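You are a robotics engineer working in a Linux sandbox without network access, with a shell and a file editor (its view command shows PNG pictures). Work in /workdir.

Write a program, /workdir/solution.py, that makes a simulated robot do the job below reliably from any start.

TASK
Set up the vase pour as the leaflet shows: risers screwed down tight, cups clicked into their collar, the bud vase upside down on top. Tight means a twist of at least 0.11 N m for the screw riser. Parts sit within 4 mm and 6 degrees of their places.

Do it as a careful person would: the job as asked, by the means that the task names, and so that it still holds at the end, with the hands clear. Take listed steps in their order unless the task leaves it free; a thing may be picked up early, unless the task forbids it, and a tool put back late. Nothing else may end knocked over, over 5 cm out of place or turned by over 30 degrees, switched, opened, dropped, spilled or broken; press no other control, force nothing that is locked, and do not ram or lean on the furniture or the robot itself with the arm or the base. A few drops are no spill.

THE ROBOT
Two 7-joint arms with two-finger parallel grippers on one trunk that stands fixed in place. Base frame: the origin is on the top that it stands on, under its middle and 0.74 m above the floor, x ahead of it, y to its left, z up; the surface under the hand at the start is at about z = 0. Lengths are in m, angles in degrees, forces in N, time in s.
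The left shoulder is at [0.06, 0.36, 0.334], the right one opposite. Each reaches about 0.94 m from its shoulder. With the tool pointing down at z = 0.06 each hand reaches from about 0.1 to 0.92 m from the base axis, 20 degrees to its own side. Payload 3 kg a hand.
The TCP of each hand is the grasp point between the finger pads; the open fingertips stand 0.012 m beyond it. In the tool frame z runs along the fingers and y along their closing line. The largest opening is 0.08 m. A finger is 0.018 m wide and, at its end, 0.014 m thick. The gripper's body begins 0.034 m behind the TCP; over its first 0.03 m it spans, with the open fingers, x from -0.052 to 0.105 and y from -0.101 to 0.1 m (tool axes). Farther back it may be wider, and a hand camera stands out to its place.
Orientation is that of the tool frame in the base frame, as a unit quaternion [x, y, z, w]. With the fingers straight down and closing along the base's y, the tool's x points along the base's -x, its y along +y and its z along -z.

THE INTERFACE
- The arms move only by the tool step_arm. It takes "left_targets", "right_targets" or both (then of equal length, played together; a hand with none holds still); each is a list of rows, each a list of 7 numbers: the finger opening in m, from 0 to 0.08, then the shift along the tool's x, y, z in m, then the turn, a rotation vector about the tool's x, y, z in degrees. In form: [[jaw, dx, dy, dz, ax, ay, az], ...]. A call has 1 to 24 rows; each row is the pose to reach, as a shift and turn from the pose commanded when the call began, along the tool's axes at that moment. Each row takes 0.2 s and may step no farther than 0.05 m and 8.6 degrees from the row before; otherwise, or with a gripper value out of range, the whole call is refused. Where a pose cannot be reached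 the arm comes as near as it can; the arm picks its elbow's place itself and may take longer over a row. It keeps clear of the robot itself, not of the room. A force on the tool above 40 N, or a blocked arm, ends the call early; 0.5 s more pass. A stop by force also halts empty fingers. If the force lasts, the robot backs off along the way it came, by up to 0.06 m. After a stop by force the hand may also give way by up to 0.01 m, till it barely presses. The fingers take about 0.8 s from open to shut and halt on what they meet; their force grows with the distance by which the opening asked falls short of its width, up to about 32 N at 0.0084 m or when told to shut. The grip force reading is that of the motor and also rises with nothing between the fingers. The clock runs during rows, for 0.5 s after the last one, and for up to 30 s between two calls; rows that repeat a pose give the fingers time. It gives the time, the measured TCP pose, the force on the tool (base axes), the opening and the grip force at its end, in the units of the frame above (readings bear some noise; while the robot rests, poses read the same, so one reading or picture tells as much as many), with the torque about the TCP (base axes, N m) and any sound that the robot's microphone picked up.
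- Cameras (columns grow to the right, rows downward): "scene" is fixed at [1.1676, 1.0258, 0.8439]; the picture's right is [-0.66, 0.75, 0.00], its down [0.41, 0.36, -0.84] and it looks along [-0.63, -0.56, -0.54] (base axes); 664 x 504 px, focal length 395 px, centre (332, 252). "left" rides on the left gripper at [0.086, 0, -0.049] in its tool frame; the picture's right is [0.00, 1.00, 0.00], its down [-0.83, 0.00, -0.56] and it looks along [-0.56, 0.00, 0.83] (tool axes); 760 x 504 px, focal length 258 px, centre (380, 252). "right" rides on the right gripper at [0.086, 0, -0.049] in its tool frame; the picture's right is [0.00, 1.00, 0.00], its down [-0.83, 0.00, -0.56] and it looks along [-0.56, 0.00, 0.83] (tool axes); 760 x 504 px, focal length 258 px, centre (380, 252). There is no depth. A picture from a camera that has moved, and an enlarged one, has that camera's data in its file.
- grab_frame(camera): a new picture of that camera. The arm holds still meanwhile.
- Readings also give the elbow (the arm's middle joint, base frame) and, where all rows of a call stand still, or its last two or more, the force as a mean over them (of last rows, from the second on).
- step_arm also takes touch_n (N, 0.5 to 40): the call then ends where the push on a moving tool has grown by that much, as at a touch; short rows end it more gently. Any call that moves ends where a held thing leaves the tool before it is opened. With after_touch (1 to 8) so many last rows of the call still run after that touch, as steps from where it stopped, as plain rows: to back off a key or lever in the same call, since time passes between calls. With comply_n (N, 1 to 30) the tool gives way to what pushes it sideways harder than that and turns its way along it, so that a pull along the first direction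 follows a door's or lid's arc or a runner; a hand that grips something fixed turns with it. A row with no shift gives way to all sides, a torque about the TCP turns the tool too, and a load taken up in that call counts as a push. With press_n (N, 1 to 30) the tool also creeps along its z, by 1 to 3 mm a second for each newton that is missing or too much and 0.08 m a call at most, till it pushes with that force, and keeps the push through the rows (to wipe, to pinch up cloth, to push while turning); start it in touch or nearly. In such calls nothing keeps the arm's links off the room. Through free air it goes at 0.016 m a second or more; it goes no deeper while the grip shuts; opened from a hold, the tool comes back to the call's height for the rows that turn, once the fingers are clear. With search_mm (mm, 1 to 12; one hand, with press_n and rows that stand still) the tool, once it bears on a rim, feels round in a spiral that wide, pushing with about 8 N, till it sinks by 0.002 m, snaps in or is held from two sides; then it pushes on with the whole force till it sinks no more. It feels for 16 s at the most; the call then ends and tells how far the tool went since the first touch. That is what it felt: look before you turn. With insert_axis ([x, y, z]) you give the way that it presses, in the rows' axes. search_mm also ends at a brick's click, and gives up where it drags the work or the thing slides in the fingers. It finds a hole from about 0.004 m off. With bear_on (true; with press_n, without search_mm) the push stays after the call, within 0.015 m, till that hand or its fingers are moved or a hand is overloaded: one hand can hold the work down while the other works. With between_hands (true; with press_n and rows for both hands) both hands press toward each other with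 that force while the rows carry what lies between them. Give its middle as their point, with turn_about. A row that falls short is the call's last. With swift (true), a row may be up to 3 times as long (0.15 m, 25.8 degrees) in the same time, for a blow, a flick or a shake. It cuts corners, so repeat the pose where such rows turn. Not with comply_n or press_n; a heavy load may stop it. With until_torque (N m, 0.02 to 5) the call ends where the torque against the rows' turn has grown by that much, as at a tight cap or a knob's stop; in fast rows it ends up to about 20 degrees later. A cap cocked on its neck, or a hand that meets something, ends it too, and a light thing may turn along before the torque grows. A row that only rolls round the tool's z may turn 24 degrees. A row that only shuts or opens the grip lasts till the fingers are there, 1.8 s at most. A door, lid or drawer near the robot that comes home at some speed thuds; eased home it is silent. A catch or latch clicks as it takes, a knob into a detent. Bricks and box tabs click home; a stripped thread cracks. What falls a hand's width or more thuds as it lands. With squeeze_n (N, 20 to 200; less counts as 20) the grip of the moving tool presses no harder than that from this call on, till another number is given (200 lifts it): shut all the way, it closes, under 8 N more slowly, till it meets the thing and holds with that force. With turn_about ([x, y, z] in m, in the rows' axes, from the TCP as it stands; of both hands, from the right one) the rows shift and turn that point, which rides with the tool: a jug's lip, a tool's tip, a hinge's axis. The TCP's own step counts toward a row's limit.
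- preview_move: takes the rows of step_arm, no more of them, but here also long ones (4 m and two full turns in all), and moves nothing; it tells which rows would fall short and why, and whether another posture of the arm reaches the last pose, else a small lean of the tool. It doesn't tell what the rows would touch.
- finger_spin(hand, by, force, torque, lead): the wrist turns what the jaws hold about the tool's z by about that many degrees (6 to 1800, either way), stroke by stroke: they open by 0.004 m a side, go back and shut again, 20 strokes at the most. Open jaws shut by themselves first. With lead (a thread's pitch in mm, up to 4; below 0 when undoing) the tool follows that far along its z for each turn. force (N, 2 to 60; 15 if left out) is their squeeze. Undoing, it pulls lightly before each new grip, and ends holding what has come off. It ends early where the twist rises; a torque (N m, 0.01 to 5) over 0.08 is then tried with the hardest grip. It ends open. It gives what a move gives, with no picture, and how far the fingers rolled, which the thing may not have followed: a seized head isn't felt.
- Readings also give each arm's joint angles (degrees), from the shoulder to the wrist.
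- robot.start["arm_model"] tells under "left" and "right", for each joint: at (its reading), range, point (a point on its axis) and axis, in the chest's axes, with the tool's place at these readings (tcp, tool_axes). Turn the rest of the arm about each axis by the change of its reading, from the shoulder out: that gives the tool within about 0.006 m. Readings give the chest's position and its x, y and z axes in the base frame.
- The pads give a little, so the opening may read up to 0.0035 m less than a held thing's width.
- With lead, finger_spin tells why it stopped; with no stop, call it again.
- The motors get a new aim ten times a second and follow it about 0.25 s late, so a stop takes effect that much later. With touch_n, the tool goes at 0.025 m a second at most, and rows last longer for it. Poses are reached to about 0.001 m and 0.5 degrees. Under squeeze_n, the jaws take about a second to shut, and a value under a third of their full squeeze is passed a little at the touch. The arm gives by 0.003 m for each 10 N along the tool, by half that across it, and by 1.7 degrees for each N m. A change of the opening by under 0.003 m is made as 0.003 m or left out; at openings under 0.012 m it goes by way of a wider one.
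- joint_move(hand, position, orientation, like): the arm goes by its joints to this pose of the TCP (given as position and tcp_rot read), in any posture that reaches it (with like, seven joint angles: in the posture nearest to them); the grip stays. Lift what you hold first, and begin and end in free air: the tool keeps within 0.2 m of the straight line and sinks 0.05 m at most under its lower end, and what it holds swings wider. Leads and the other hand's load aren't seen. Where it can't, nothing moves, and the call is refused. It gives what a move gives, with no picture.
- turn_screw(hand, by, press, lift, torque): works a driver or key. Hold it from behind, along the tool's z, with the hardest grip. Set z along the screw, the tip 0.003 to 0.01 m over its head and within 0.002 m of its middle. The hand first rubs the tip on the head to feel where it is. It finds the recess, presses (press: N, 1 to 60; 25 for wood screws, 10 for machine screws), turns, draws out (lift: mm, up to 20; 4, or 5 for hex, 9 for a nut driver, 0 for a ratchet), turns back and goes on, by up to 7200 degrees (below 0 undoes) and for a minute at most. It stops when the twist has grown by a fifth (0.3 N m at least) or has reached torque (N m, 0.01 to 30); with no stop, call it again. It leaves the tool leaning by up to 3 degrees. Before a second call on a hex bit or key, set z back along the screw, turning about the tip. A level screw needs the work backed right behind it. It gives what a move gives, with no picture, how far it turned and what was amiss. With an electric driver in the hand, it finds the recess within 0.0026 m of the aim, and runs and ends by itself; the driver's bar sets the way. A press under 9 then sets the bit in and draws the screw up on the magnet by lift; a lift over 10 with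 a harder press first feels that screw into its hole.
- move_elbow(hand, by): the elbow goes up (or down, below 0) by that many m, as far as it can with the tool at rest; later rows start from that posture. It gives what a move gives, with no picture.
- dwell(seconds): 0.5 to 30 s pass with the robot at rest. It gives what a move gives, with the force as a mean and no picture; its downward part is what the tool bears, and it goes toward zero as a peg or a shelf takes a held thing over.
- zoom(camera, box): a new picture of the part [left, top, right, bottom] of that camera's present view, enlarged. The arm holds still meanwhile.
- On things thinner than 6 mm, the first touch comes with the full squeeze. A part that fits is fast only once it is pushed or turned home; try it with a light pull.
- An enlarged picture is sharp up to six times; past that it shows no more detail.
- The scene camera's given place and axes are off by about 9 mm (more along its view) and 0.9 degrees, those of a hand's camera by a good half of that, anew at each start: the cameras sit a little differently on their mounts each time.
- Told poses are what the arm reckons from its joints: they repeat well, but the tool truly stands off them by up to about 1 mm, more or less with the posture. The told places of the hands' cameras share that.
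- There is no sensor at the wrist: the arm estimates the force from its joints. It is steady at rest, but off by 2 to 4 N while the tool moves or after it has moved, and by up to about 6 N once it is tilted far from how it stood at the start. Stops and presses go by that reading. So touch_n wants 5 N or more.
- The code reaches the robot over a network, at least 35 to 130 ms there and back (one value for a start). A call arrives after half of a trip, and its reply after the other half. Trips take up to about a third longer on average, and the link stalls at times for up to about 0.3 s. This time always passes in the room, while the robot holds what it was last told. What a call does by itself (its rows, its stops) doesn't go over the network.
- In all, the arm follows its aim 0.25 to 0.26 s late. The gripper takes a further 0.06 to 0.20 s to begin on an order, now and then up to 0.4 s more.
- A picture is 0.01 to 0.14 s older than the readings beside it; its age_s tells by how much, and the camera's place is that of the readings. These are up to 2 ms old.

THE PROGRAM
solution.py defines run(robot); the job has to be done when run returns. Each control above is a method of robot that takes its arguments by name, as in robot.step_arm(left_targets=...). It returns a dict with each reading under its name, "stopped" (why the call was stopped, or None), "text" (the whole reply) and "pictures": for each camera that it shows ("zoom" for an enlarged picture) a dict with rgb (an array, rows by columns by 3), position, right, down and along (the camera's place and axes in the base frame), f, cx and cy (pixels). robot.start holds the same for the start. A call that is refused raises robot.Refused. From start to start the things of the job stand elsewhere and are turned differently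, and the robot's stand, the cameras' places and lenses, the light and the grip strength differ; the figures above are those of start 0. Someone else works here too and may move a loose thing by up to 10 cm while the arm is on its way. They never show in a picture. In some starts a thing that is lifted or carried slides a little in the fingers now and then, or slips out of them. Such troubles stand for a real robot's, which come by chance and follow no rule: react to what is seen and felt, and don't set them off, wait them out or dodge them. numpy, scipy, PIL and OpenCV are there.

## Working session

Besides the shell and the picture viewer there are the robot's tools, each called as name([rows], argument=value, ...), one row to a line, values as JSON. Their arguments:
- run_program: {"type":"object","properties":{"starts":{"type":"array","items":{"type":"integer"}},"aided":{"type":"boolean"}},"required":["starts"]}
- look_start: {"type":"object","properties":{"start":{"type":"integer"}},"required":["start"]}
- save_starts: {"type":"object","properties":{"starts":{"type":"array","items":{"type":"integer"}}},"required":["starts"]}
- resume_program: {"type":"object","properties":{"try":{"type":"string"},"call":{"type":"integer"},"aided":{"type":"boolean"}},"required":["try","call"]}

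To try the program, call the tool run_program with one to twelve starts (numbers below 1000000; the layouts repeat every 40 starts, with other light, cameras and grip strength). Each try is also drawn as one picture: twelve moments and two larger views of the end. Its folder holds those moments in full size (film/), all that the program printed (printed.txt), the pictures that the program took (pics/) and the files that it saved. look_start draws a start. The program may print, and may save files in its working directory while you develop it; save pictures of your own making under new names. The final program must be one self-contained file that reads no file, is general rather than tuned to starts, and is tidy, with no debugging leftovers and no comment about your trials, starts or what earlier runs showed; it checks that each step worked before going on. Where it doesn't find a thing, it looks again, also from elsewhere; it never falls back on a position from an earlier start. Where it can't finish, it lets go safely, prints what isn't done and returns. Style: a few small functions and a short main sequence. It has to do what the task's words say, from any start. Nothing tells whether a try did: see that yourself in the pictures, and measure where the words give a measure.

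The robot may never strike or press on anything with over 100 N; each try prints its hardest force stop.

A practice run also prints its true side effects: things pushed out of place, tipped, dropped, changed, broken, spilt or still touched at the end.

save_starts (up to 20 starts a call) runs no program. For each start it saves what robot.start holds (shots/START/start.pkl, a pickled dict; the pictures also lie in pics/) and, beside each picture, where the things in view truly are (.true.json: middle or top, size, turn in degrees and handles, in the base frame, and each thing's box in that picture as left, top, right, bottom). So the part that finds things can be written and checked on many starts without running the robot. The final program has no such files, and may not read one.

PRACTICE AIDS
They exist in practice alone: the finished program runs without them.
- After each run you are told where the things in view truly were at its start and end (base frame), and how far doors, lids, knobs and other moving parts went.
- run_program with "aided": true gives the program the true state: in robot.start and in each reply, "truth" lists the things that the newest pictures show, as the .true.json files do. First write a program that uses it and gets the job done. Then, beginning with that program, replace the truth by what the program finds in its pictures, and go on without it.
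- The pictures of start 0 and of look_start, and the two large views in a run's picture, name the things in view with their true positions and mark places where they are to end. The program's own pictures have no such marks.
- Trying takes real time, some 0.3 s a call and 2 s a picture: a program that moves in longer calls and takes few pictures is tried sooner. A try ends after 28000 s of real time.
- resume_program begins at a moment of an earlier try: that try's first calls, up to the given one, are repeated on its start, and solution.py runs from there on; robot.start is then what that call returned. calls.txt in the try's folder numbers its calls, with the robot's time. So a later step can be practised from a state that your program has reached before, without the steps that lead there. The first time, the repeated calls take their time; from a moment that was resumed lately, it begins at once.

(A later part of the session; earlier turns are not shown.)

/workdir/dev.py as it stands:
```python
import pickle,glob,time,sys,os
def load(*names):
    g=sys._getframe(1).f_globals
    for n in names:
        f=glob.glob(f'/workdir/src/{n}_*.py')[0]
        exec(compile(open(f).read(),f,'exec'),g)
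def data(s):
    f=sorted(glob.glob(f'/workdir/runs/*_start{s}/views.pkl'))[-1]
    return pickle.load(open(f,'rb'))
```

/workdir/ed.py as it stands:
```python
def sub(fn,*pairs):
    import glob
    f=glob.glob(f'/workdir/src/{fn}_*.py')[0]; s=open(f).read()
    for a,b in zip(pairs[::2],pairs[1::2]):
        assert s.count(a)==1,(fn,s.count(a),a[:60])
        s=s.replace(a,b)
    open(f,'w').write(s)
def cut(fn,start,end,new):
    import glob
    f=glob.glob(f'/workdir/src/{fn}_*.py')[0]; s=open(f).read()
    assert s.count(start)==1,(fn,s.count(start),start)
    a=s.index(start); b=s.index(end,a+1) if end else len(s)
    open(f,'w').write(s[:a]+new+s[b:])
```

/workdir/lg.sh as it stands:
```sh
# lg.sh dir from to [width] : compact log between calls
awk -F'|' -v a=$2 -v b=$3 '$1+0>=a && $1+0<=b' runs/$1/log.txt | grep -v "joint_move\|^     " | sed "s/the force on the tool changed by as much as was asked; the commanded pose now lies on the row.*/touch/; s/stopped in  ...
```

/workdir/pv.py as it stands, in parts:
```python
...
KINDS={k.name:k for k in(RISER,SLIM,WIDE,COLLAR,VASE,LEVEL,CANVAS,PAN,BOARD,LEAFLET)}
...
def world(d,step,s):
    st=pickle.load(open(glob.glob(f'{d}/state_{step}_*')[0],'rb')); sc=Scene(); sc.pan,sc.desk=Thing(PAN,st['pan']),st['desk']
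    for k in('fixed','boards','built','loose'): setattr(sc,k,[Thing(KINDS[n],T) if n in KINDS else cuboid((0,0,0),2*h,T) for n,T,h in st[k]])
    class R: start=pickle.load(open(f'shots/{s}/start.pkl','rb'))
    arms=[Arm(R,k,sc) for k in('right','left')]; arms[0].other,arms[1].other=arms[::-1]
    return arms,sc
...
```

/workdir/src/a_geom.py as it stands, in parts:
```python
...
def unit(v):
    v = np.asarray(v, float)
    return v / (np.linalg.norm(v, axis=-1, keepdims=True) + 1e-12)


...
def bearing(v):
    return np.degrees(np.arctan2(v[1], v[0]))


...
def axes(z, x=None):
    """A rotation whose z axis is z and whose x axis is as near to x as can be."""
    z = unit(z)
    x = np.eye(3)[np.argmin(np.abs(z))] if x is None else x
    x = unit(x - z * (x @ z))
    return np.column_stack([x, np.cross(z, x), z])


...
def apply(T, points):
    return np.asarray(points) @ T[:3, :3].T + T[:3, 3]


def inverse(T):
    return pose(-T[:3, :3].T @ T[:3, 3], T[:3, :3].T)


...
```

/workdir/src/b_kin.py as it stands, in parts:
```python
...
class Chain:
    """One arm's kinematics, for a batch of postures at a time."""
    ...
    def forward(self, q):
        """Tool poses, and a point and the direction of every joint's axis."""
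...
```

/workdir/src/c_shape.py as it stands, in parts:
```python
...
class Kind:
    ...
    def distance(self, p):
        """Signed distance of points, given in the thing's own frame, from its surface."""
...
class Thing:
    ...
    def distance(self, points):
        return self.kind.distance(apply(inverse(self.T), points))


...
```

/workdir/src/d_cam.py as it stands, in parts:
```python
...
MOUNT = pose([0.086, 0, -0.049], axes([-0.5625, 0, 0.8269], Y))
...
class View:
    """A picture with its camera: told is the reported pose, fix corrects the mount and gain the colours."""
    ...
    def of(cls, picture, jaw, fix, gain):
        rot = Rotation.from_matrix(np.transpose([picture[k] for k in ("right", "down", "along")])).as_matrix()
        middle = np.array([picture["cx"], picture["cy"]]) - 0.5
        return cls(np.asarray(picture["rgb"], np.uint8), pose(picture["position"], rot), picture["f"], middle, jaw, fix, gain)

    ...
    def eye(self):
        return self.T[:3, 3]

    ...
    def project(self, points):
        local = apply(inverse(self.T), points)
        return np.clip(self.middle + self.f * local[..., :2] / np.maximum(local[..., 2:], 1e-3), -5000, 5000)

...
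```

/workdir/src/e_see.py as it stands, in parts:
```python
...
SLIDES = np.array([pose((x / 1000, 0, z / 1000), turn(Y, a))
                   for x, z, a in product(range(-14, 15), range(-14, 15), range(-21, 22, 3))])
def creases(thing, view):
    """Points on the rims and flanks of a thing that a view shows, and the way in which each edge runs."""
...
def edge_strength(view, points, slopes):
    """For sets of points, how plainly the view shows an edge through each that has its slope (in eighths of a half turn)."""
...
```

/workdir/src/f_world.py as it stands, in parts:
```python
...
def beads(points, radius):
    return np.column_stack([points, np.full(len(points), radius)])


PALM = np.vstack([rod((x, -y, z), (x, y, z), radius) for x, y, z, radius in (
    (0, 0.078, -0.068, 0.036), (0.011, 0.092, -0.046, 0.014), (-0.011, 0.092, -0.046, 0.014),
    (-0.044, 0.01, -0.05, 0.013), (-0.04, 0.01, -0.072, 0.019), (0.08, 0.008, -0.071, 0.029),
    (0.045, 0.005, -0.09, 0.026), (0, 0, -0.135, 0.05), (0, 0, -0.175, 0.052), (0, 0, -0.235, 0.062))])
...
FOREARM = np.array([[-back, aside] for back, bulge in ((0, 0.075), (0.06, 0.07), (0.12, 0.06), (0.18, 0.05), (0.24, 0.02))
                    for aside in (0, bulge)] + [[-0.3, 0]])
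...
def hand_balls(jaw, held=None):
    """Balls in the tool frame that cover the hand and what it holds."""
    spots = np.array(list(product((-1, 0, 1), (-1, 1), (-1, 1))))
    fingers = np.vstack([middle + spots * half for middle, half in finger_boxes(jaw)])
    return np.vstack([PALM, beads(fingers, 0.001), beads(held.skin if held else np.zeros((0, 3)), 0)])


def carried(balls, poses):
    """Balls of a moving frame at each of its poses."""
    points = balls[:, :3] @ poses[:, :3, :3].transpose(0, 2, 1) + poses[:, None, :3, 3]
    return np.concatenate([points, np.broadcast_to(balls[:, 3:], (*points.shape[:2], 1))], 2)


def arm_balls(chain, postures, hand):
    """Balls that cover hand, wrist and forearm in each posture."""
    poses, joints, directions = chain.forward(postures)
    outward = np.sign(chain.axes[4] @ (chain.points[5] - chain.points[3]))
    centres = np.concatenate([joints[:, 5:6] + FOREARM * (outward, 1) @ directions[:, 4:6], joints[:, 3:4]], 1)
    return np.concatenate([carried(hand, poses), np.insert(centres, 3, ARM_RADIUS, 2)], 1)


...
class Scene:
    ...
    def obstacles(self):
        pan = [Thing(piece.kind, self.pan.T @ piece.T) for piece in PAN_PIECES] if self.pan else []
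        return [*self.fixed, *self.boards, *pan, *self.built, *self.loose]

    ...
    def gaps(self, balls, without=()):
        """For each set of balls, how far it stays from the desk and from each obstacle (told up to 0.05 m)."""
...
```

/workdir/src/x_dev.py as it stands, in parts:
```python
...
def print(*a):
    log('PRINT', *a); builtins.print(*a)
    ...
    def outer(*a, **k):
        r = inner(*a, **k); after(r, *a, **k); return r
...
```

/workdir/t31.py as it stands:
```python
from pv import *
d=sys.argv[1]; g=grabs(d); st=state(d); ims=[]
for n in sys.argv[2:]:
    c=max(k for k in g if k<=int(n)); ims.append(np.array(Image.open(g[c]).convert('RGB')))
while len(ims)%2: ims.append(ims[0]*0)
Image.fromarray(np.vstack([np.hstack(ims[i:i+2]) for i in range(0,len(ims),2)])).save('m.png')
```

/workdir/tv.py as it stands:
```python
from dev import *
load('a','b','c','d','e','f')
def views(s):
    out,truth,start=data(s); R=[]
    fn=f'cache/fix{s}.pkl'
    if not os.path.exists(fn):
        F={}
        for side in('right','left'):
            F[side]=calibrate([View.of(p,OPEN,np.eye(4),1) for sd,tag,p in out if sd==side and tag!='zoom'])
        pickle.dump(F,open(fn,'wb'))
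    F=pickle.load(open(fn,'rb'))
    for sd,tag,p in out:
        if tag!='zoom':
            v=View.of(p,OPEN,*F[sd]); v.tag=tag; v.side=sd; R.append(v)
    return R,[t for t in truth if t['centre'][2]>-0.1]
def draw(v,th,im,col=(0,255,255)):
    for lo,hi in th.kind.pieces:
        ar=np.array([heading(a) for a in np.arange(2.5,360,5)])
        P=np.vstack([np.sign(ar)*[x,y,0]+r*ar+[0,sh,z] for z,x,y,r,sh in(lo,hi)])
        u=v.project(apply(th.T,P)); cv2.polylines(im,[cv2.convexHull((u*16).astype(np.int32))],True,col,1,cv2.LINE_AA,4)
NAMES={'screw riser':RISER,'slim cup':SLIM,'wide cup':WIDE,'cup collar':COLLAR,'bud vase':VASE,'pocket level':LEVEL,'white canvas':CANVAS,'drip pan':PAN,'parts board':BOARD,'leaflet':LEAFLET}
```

```bash
cd /workdir && bash lg.sh 023_start9 302 311 330; bash lg.sh 023_start9 341 362 200;  bash lg.sh 023_start1 367 369 300; grep refused runs/023_start1/log.txt | cut -c1-400
```

```text
302|1157 refit canvas [634.7 353.8 43.2] tilt 0.0 yaw 91.6 | err [-0.3 0.8 -1.8] tilt 0 yaw 92.0 sup 0.98 moved [-0.4 -0.6 -4.0]
302|1157 PRINT Setback: no room to carry the canvas
302|1157 === STEP 5 canvas cpu 72
306|1175 refit vase [476.8 240.7 60.9] tilt 180.0 yaw -174.8 | err [-1.2 0.7 -0.1] tilt 0 yaw -143.0 sup 0.79 moved [-0.9 0.3 0.1]
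306|1175 plan left vase tool tilt 68 cam z 0.92 pitch 112 at [475.4 238.3 55.1]
307|1180 s  l [517.4 353.5 188.8] w72.1 F[2.1, 2.4, 0.8]  
308|1181 s  l [517.8 353.5 229.8] w72.1 F[0.7, 2.0, 0.5]  
310|1185 s  l [448.3 190.0 107.5] w72.1 F[2.1, 0.8, -0.3] ['the left forearm leant on something, up to 21 N', 'STOP 7: the arm was blocked; the commanded pose is now the measured one']  JOINTS [-6.0, -33.6, -0.3, 149.8, -0.2, 64.0, -6.5] [40.7, 22.5, 5.3, 137.1, -68.2, 76.0, -19.8]
310|1185 PRINT Setback: the left hand was held up
310|1185 === STEP 5 canvas cpu 75
311|1187 s  l [448.1 190.0 160.6] w72.1 F[3.3, -0.1, -1.9]  
341|1228 refit canvas [634.5 353.4 44.1] tilt 0.0 yaw 91.7 | err [-0.5 0.4 -0.9] tilt 0 yaw 92.0 sup 0.96 moved [0.1 -1.1 -4.7]
341|1228 PRINT Setback: no room to carry the canvas
341|1228 === STEP 5 canvas cpu 91
345|1248 refit vase [477.5 241.0 60.9] tilt 180.0 yaw -167.1 | err [-0.5 1.0 -0.1] tilt 0 yaw -143.0 sup 0.75 moved [-0.4 0.4 0.8]
345|1248 plan left vase tool tilt 68 cam z 0.92 pitch 112 at [476.1 243.4 55.1]
346|1252 s  l [554.1 333.6 188.0] w72.9 F[1.1, 0.5, 0.8]  
348|1257    jmove  l [448.0 291.6 160.3] w72.9 F[1.0, 1.7, 1.8]  OFF POSTURE [-56.  -0.  46. 161. 100.  63.  21.] vs [-41.3, -0.5, 30.6, 161.0, 100.6, 62.4, 20.8]
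349|1258 s  l [448.8 291.6 77.5] w72.9 F[0.7, 2.2, 1.6]  
351|1261 s {'touch_n': 8} l [475.9 242.1 55.3] w72.9 F[0.9, 2.2, 2.1]  
352|1264 s {'squeeze_n': 20} l [475.7 242.6 55.2] w50.8 F[0.2, 2.1, 2.4]  
354|1266 s  l [475.5 242.7 84.9] w52.9 F[0.1, 2.3, 0.5]  
355|1266 hold vase d 0.0 [0.0 0.0 0.0] rot 0 TRUE slide [-26.6 -1.6 10.8] off [-26.2 -0.9 11.8] tilt 4
356|1270 s  l [475.5 242.4 160.3] w52.9 F[0.5, 3.4, -0.3]  
359|1276 s  l [617.9 -229.8 82.7] w52.7 F[1.9, 6.8, 14.2]  
359|1276 PRINT Setback: the left hand was held up
359|1276 === STEP 5 canvas cpu 96
360|1277 s  l [615.3 -231.4 105.0] w52.4 F[0.4, 3.0, 0.4]  
360|1277 PRINT Setback: the left hand was held up
360|1277 === STEP 5 canvas cpu 96
361|1278 s  l [615.0 -231.8 135.1] w52.4 F[-0.2, 2.2, 0.7]  
367|1220 refit canvas [186.8 60.3 1.3] tilt 0.0 yaw 87.8 | err [-281.2 19.3 -59.7] tilt 4 yaw -8.0 sup 0.38 moved [-2.1 0.6 4.9]
367|1220 PRINT Setback: no room to carry the canvas
367|1220 === STEP 5 canvas cpu 65
367|1220 PRINT Setback: nothing can be moved out of the way
367|1220 === STEP 5 canvas cpu 65
368|1222 s  r [190.3 247.5 270.1] w80.0 F[0.3, -2.6, 0.0] ['right hand out of reach, approached as far as the arm can: row 4 (row 4: the arm would meet the other arm; short by 0.014 m and 0.0 degrees)'] 
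368|1222 PRINT Looking again: the right hand was held up
414|1280   refused joint_move it found no way there; nothing moved {'hand': 'right', 'position': [0.011431523522361431, 0.32270191707450907, 0.20734333250958267], 'like': [88.41098566206131, 52.4398298136004, 0.0, 55.46736319417965, 18.04073011241445, 98.67200471092808, 33.784171321089424], 'orientation': [-0.4298295511324416, 0.859808470598546, -0.12325163819752073, -0.24654611037674157]}
414|1280   refused joint_move it found no way there; nothing moved {'hand': 'right', 'position': [0.15720838316440555, 0.254234940287733, 0.21031930393583262], 'like': [76.75549283103065, 38.5699149068002, 0.2, 78.28368159708982, 12.120365056207223, 92.13600235546404, 21.942085660544713], 'orientation': [-0.42446417051298074, 0.8642939658143188, -0.12133805093349458, -0.2410460246578339]}
415|1281   refused joint_move it found no way there; nothing moved {'hand': 'right', 'position': [0.15720838316440555, 0.254234940287733, 0.21031930393583262], 'like': [76.75549283103065, 38.5699149068002, 0.2, 78.28368159708982, 12.120365056207223, 92.13600235546404, 21.942085660544713], 'orientation': [-0.42446417051298074, 0.8642939658143188, -0.12133805093349458, -0.2410460246578339]}
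415|1281 PRINT Setback: joint_move was refused: it found no way there; nothing moved
```

```bash
cd /workdir && grep -h " hold " runs/023*/log.txt | cut -c1-140 | grep -v "hold riser d 0.0"; python3 t31.py runs/023_start9 350 353 355 345; cat > t35.py <<'E'
from pv import *
arms,sc=world('runs/023_start9',4,9)
q=np.radians([[40.7, 22.5, 5.3, 137.1, -68.2, 76.0, -19.8]]); a=arms[1]
T,J,D=a.chain.forward(q); print(T[0].round(3)); print(J[0].round(3)); print(D[0].round(2))
B=arm_balls(a.chain,q,hand_balls(0.072)); g=sc.gaps(B)[0]
print([(t.kind.name,round(x*1000,1)) for t,x in zip(sc.obstacles(),g[1:]) if x<0.05])
L=sc.fixed[0]; print(L.T.round(3)); d=L.distance(B[0,:,:3])-B[0,:,3]; print(np.c_[B[0],d][-13:].round(3))
E
python3 t35.py; python3 - <<'E'
import json
for t in json.load(open('/workdir/shots/9/pics/000_scene.true.json')):
    if isinstance(t,dict) and t.get('name') in('leaflet',): print(t)
E
```

```text
348|1184 hold wide cup d 0.0 [0.0 0.0 0.0] rot 0 TRUE slide [0.1 0.4 0.5] off [0.4 0.3 0.0] tilt 0
353|1196 hold wide cup d 0.0 [0.0 0.0 0.0] rot 0 TRUE slide [0.3 -0.5 0.2] off [0.7 -0.2 0.2] tilt 0
222|841 hold riser d 1.5 [0.8 0.0 0.0] rot -3 TRUE slide [-0.2 0.1 0.8] off [-1.7 0.2 0.0] tilt 20
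474|1388 hold level d 0.0 [0.0 0.0 0.0] rot 0 TRUE slide [0.5 0.5 0.3] off [0.5 -0.0 0.0] tilt 0
478|1396 hold level d 0.0 [0.0 0.0 0.0] rot 0 TRUE slide [-0.4 0.1 -0.6] off [0.1 0.0 -0.5] tilt 0
507|1436 hold wide cup d 0.0 [0.0 0.0 0.0] rot 0 TRUE slide [0.6 0.1 0.6] off [-1.4 -0.0 -0.8] tilt 0
512|1447 hold wide cup d 0.0 [0.0 0.0 0.0] rot 0 TRUE slide [-0.3 -0.3 0.2] off [-1.8 -0.3 -0.6] tilt 0
542|1491 hold collar d 0.0 [0.0 0.0 0.0] rot 0 TRUE slide [1.1 0.3 0.4] off [0.5 0.0 -0.4] tilt 0
547|1502 hold collar d 0.0 [0.0 0.0 0.0] rot 0 TRUE slide [-0.3 -0.2 -0.3] off [0.2 -0.2 -0.7] tilt 0
645|1636 hold slim cup d 0.0 [0.0 0.0 0.0] rot 0 TRUE slide [0.0 -0.1 1.0] off [-0.6 -0.1 0.8] tilt 0
649|1646 hold slim cup d 0.0 [0.0 0.0 0.0] rot 0 TRUE slide [0.3 -0.2 0.1] off [-0.3 -0.3 0.9] tilt 0
689|1703 hold vase d 0.0 [0.0 0.0 0.0] rot 0 TRUE slide [-0.1 0.0 0.3] off [-0.8 0.2 -0.1] tilt 0
694|1716 hold vase d 0.0 [0.0 0.0 0.0] rot 0 TRUE slide [0.5 -0.2 0.3] off [-0.3 0.0 0.3] tilt 180
191|634 hold riser d 1.4 [1.2 0.0 1.2] rot 3 TRUE slide [0.7 0.2 2.6] off [-0.7 -0.4 2.4] tilt 86
367|1246 hold vase d 0.0 [0.0 0.0 0.0] rot 0 TRUE slide [-0.2 0.1 0.4] off [-0.3 -0.5 -0.2] tilt 0
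374|1261 hold vase d 0.0 [0.0 0.0 0.0] rot 0 TRUE slide [0.8 0.7 -0.2] off [0.6 0.2 -0.5] tilt 1
563|1560 hold wide cup d 0.0 [0.0 0.0 0.0] rot 0 TRUE slide [0.0 -0.1 0.1] off [1.7 0.2 -1.1] tilt 0
566|1565 hold wide cup d 0.0 [0.0 0.0 0.0] rot 0 TRUE slide [0.0 0.2 0.1] off [1.8 0.4 -1.0] tilt 0
592|1603 hold wide cup d 0.0 [0.0 0.0 0.0] rot 0 TRUE slide [0.2 0.4 0.3] off [-0.2 0.7 -0.2] tilt 0
595|1607 hold wide cup d 0.0 [0.0 0.0 0.0] rot 0 TRUE slide [-0.0 -0.7 -0.0] off [-0.2 0.0 -0.2] tilt 0
622|1647 hold wide cup d 0.0 [0.0 0.0 0.0] rot 0 TRUE slide [-0.4 0.2 -0.0] off [-0.1 0.7 -1.2] tilt 0
625|1650 hold wide cup d 0.0 [0.0 0.0 0.0] rot 0 TRUE slide [0.5 -0.4 0.2] off [0.4 0.3 -1.0] tilt 0
652|1692 hold wide cup d 0.0 [0.0 0.0 0.0] rot 0 TRUE slide [-0.2 -0.3 0.2] off [-0.5 -0.0 -0.2] tilt 0
656|1701 hold wide cup d 0.0 [0.0 0.0 0.0] rot 0 TRUE slide [0.3 0.5 -0.1] off [-0.2 0.5 -0.3] tilt 0
355|1266 hold vase d 0.0 [0.0 0.0 0.0] rot 0 TRUE slide [-26.6 -1.6 10.8] off [-26.2 -0.9 11.8] tilt 4
365|1288 hold vase d 2.0 [0.0 0.0 2.0] rot 0 TRUE slide [1.0 1.4 -1.0] off [-25.3 0.6 8.8] tilt 92
462|1468 hold wide cup d 0.0 [0.0 0.0 0.0] rot 0 TRUE slide [0.5 0.3 -0.2] off [1.4 -0.4 -0.1] tilt 9
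465|1472 hold wide cup d 0.0 [0.0 0.0 0.0] rot 0 TRUE slide [-0.7 -0.4 -0.7] off [0.7 -0.8 -0.8] tilt 1
492|1534 hold wide cup d 0.0 [0.0 0.0 0.0] rot 0 TRUE slide [0.2 -0.2 0.8] off [-2.0 -0.7 -0.4] tilt 0
495|1538 hold wide cup d 0.0 [0.0 0.0 0.0] rot 0 TRUE slide [0.6 0.8 -1.0] off [-1.4 0.0 -1.4] tilt 0
[[ 0.191  0.869  0.457  0.449]
 [ 0.333 -0.496  0.802  0.19 ]
 [ 0.923 -0.001 -0.384  0.108]
 [ 0.     0.     0.     1.   ]]
[[0.06  0.36  0.334]
 [0.06  0.36  0.334]
 [0.151 0.281 0.626]
 [0.204 0.226 0.594]
 [0.344 0.067 0.264]
 [0.344 0.067 0.264]
 [0.403 0.11  0.146]]
[[ 0.    0.   -1.  ]
 [ 0.65  0.76  0.  ]
 [-0.29  0.25 -0.92]
 [ 0.71  0.7  -0.04]
 [-0.22  0.27  0.94]
 [ 0.88 -0.35  0.31]
 [-0.46 -0.8   0.38]]
[('leaflet', np.float64(33.0)), ('riser', np.float64(49.0)), ('vase', np.float64(27.0))]
[[-0.035  0.999  0.     0.255]
 [-0.999 -0.035  0.     0.111]
 [ 0.     0.     1.     0.132]
 [ 0.     0.     0.     1.   ]]
[[0.494 0.141 0.126 0.001 0.209]
 [0.344 0.067 0.264 0.085 0.052]
 [0.41  0.04  0.287 0.085 0.121]
 [0.331 0.083 0.32  0.085 0.051]
 [0.392 0.058 0.342 0.085 0.117]
 [0.317 0.099 0.376 0.085 0.071]
 [0.37  0.078 0.395 0.085 0.124]
 [0.304 0.116 0.432 0.085 0.108]
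 [0.348 0.098 0.448 0.085 0.146]
 [0.291 0.132 0.488 0.085 0.153]
 [0.308 0.125 0.495 0.085 0.166]
 [0.277 0.148 0.545 0.085 0.203]
 [0.204 0.226 0.594 0.085 0.244]]
```

View /workdir/m.png

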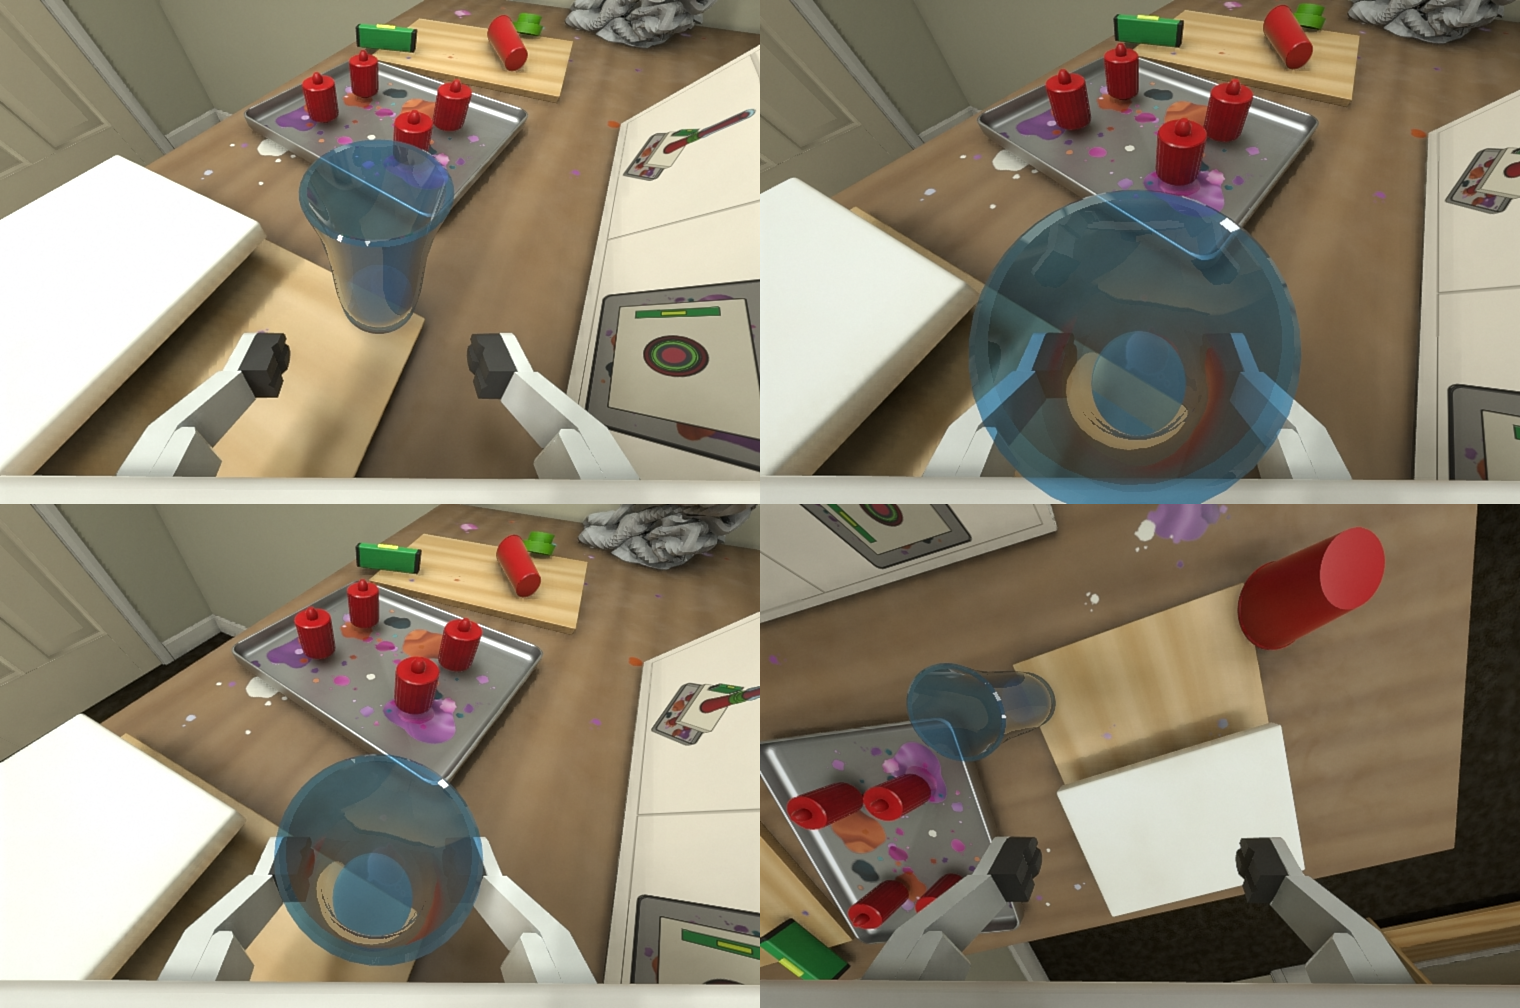

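```bash
cd /workdir && grep -h "leant" runs/*/log.txt | cut -c1-330 | head; cat > t36.py <<'E'
from pv import *
ims=[]
for s in (9,2):
    start=pickle.load(open(f'shots/{s}/start.pkl','rb'))
    v=View.of(start['pictures']['scene'],0.08,np.eye(4),np.ones(3)); im=cv2.resize(v.rgb,None,fx=2,fy=2)
    for side in('right','left'):
        c=Chain(start,side); q=np.radians([start[side+'_joint angles']]); print(side,c.axes.round(2).tolist(),np.degrees(c.zero).round(0))
        for k,b in enumerate(arm_balls(c,q,PALM[-2:])[0][-16:]):
            u=v.project(b[:3])*2; r=2*v.f*b[3]/apply(inverse(v.T),b[:3])[2]
            cv2.circle(im,tuple(u.astype(int)),int(r),(255,0,0) if side=='right' else (0,160,0),1); cv2.circle(im,tuple(u.astype(int)),2,(0,0,255),-1)
    ims.append(im[40:560,140:900])
Image.fromarray(np.hstack(ims)).save('m.png')
E
python3 t36.py
```

```text
148|229    step_arm  r [624.1 -539.3 112.5] w80.0 F[-0.7, 2.6, 0.5] Tz0.02 ['the right wrist leant on something, up to 35 N', 'stops so far: 1', 'stopped in row 4 (right hand): the arm was blocked (hand on something outside); the commanded pose is now the measured one']
149|230    step_arm  r [622.3 -537.2 114.4] w80.0 F[-0.6, 2.3, -0.6] Tz0.09 ['the right wrist leant on something, up to 29 N', 'stops so far: 2', 'stopped in row 2 (right hand): the arm was blocked; the commanded pose is now the measured one']
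150|231    step_arm  r [619.5 -535.6 118.3] w80.0 F[-0.3, 2.0, -0.5] Tz0.12 ['the right wrist leant on something, up to 26 N', 'stops so far: 3', 'stopped in row 3 (right hand): the arm was blocked; the commanded pose is now the measured one']
151|232    step_arm  r [615.8 -534.4 122.6] w80.0 F[-0.5, 3.4, -0.1] Tz0.16 ['the right wrist leant on something, up to 30 N', 'stops so far: 4', 'stopped in row 3 (right hand): the arm was blocked (hand on something outside); the commanded pose is now the measured one']
152|232    step_arm  r [614.1 -534.3 126.1] w80.0 F[-0.9, 1.9, 0.1] Tz0.15 ['the right wrist leant on something, up to 22 N', 'stops so far: 5', 'stopped in row 2 (right hand): the arm was blocked; the commanded pose is now the measured one']
153|233    step_arm  r [611.8 -533.8 129.6] w80.0 F[-0.6, 1.5, -0.6] Tz0.12 ['the right wrist leant on something, up to 16 N', 'stops so far: 6', 'stopped in row 2 (right hand): the arm was blocked; the commanded pose is now the measured one']
154|234    step_arm  r [609.9 -532.5 131.2] w80.0 F[-0.6, 1.6, -0.5] Tz0.05 ['the right wrist leant on something, up to 26 N', 'stops so far: 7', 'stopped in row 2 (right hand): the arm was blocked; the commanded pose is now the measured one']
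155|235    step_arm  r [607.4 -531.7 132.9] w80.0 F[-0.3, 2.9, 1.1] Tz0.14 ['the right wrist leant on something, up to 23 N', 'stops so far: 8', 'stopped in row 2 (right hand): the arm was blocked; the commanded pose is now the measured one']
269|1071    step_arm  r [569.5 -34.2 60.8] w39.5 F[0.4, -2.3, -1.0] Tz-0.11 l [342.1 77.6 51.8] w40.3 F[0.6, 1.8, 1.0] Tz0.12 ['the left forearm leant on something, up to 5 N']
103|331    step_arm {'touch_n': 5} r [501.5 89.6 43.5] w35.3 F[0.2, -2.7, 2.7] ['the right forearm leant on something, up to 27 N', 'stops so far: 1', 'stopped in row 13 (right hand): the arm was blocked; the commanded pose is now the measured one'] 
right [[0.0, 0.0, 1.0], [0.01, 1.0, 0.0], [-0.0, -0.0, 1.0], [0.0, 1.0, 0.0], [0.79, -0.0, -0.62], [0.0, 1.0, 0.0], [0.0, 0.0, -1.0]] [ -1.  -0.   1. 128.   0.  52.  -0.]
left [[0.0, 0.0, -1.0], [0.28, 0.96, 0.0], [0.13, -0.04, -0.99], [0.37, 0.93, 0.01], [-0.76, 0.3, 0.57], [0.36, 0.93, -0.0], [-0.0, 0.0, 1.0]] [ 16.  -8.   6. 133.   1.  55.  21.]
right [[0.0, 0.0, 1.0], [-0.09, 1.0, 0.0], [-0.35, -0.03, 0.94], [-0.18, 0.98, -0.03], [0.81, 0.13, -0.57], [-0.16, 0.99, -0.0], [-0.0, -0.0, -1.0]] [  5. -20.   6. 145.   2.  55.   9.]
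left [[0.0, 0.0, -1.0], [0.22, 0.98, 0.0], [0.12, -0.03, -0.99], [0.31, 0.95, 0.01], [-0.76, 0.24, 0.6], [0.31, 0.95, -0.0], [0.0, 0.0, 1.0]] [ 13.  -7.   6. 134.   1.  53.  18.]
```

View /workdir/m.png

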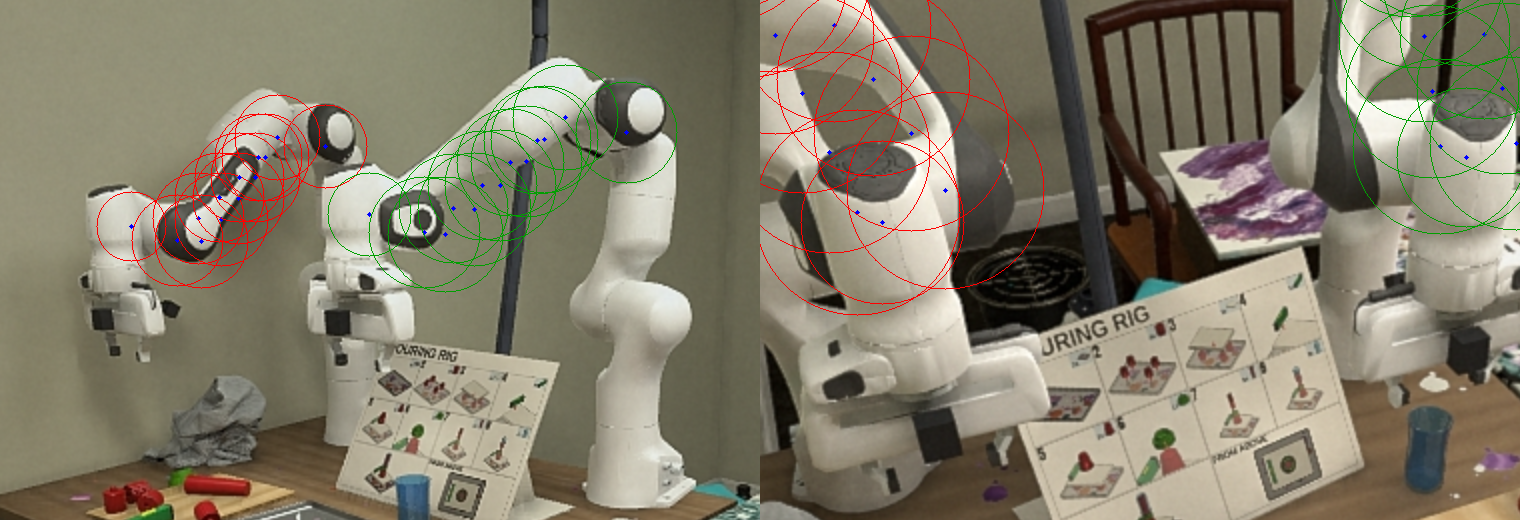

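```bash
cd /workdir && python3 - <<'E'
from ed import *
sub('f','''    outward = np.sign(chain.axes[4] @ (chain.points[5] - chain.points[3]))
    centres = np.concatenate([joints[:, 5:6] + FOREARM * (outward, 1) @ directions[:, 4:6], joints[:, 3:4]], 1)''',
'''    mirrored = np.sign(chain.axes[4] @ (chain.points[5] - chain.points[3]))
    centres = np.concatenate([joints[:, 5:6] + mirrored * FOREARM @ directions[:, 4:6], joints[:, 3:4]], 1)''')
E
cat > t37.py <<'E'
from pv import *
def V(r): return View(cv2.imdecode(r['rgb'],1),r['told'],r['f'],r['middle'],r['jaw'],r['fix'],r['gain'])
out=[]
for f in sorted(glob.glob('runs/02[23]*/held_*.pkl')):
    d=pickle.load(open(f,'rb'))
    if 'grasp' not in d or not d['truth'] or not d['grasp']['truth']: continue
    held=Thing(KINDS[d['kind']],d['held']); before,after=replace(V(d['grasp']['view']),told=MOUNT),replace(V(d['view']),told=MOUNT)
    a,b=(apply(inverse(x['tool']),x['truth']['centre']) for x in(d['grasp'],d))
    points, tangents = creases(held, before)
    slopes = np.round(bearing((before.project(points + 0.01 * tangents) - before.project(points)).T) / 22.5) % 8
    beside = points + np.multiply.outer(np.linspace(-0.0025, 0.0025, 21), unit(np.cross(tangents, points - before.eye)))
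    strength = edge_strength(before, beside, slopes)
    points, weights = beside[strength.argmax(0), np.arange(len(points))], strength.max(0) ** 2
    moved = carried(beads(points, 0), SLIDES)[..., :3]
    distances = np.linalg.norm(moved - points, axis=2).mean(1)
    sc=edge_strength(after, moved, slopes) @ weights / weights.sum(); s0=strength.max(0)@weights/weights.sum(); k=np.argmax(sc-28*distances)
    out.append((sc[k]/s0,f[5:],d['kind'],'self %.2f best %.2f d %.1f max %.2f true %.1f'%(s0,sc[k],distances[k]*1000,sc.max(),np.linalg.norm(b-a)*1000)))
out.sort()
for o in out[:16]: print('%.2f'%o[0],*o[1:])
print(len(out))
for o in out[16:]:
    if o[2]!='riser' and o[2]!='wide cup': print('%.2f'%o[0],*o[1:])
E
python3 t37.py
```

```text
0.35 023_start9/held_355.pkl vase self 0.62 best 0.22 d 0.0 max 0.30 true 28.7
0.56 023_start9/held_365.pkl vase self 0.61 best 0.34 d 2.0 max 0.38 true 2.0
0.60 022_start3/held_089.pkl riser self 0.73 best 0.44 d 0.0 max 0.44 true 1.2
0.65 022_start1/held_142.pkl riser self 0.67 best 0.43 d 0.0 max 0.45 true 0.6
0.69 023_start1/held_147.pkl riser self 0.72 best 0.50 d 0.0 max 0.50 true 0.3
0.72 023_start1/held_188.pkl riser self 0.69 best 0.50 d 0.0 max 0.50 true 0.8
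0.72 023_start7/held_191.pkl riser self 0.74 best 0.53 d 1.4 max 0.54 true 2.7
0.73 022_start3/held_065.pkl riser self 0.67 best 0.48 d 0.0 max 0.57 true 0.8
0.76 022_start1/held_181.pkl riser self 0.66 best 0.50 d 0.0 max 0.54 true 1.2
0.77 023_start2/held_694.pkl vase self 0.55 best 0.42 d 0.0 max 0.42 true 0.7
0.77 022_start5/held_467.pkl vase self 0.62 best 0.48 d 0.0 max 0.48 true 1.7
0.78 022_start6/held_190.pkl riser self 0.73 best 0.57 d 0.0 max 0.57 true 0.7
0.78 023_start1/held_056.pkl riser self 0.76 best 0.59 d 0.0 max 0.64 true 0.7
0.80 023_start2/held_649.pkl slim cup self 0.79 best 0.63 d 0.0 max 0.63 true 0.4
0.80 023_start9/held_060.pkl riser self 0.66 best 0.53 d 0.0 max 0.54 true 0.6
0.81 023_start7/held_082.pkl riser self 0.66 best 0.53 d 0.0 max 0.53 true 0.4
124
0.89 023_start7/held_374.pkl vase self 0.62 best 0.56 d 0.0 max 0.56 true 1.1
0.89 023_start2/held_547.pkl collar self 0.76 best 0.68 d 0.0 max 0.68 true 0.4
0.93 023_start2/held_474.pkl level self 0.75 best 0.70 d 0.0 max 0.70 true 0.7
0.94 023_start7/held_367.pkl vase self 0.59 best 0.56 d 0.0 max 0.56 true 0.5
0.94 022_start4/held_500.pkl level self 0.74 best 0.70 d 0.0 max 0.70 true 1.0
0.94 022_start4/held_283.pkl collar self 0.70 best 0.66 d 0.0 max 0.66 true 1.2
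0.94 023_start2/held_689.pkl vase self 0.55 best 0.52 d 0.0 max 0.52 true 0.3
0.96 022_start4/held_428.pkl level self 0.72 best 0.70 d 0.0 max 0.70 true 0.9
0.98 022_start4/held_392.pkl level self 0.71 best 0.69 d 0.0 max 0.69 true 0.5
0.99 023_start2/held_478.pkl level self 0.75 best 0.74 d 0.0 max 0.74 true 0.7
0.99 022_start4/held_464.pkl level self 0.76 best 0.75 d 0.0 max 0.75 true 0.6
1.00 023_start2/held_542.pkl collar self 0.74 best 0.74 d 0.0 max 0.74 true 1.2
1.00 022_start4/held_356.pkl level self 0.76 best 0.76 d 0.0 max 0.76 true 0.8
1.01 023_start2/held_645.pkl slim cup self 0.77 best 0.79 d 0.0 max 0.79 true 1.0
1.03 022_start4/held_319.pkl level self 0.72 best 0.74 d 0.0 max 0.74 true 0.6
```

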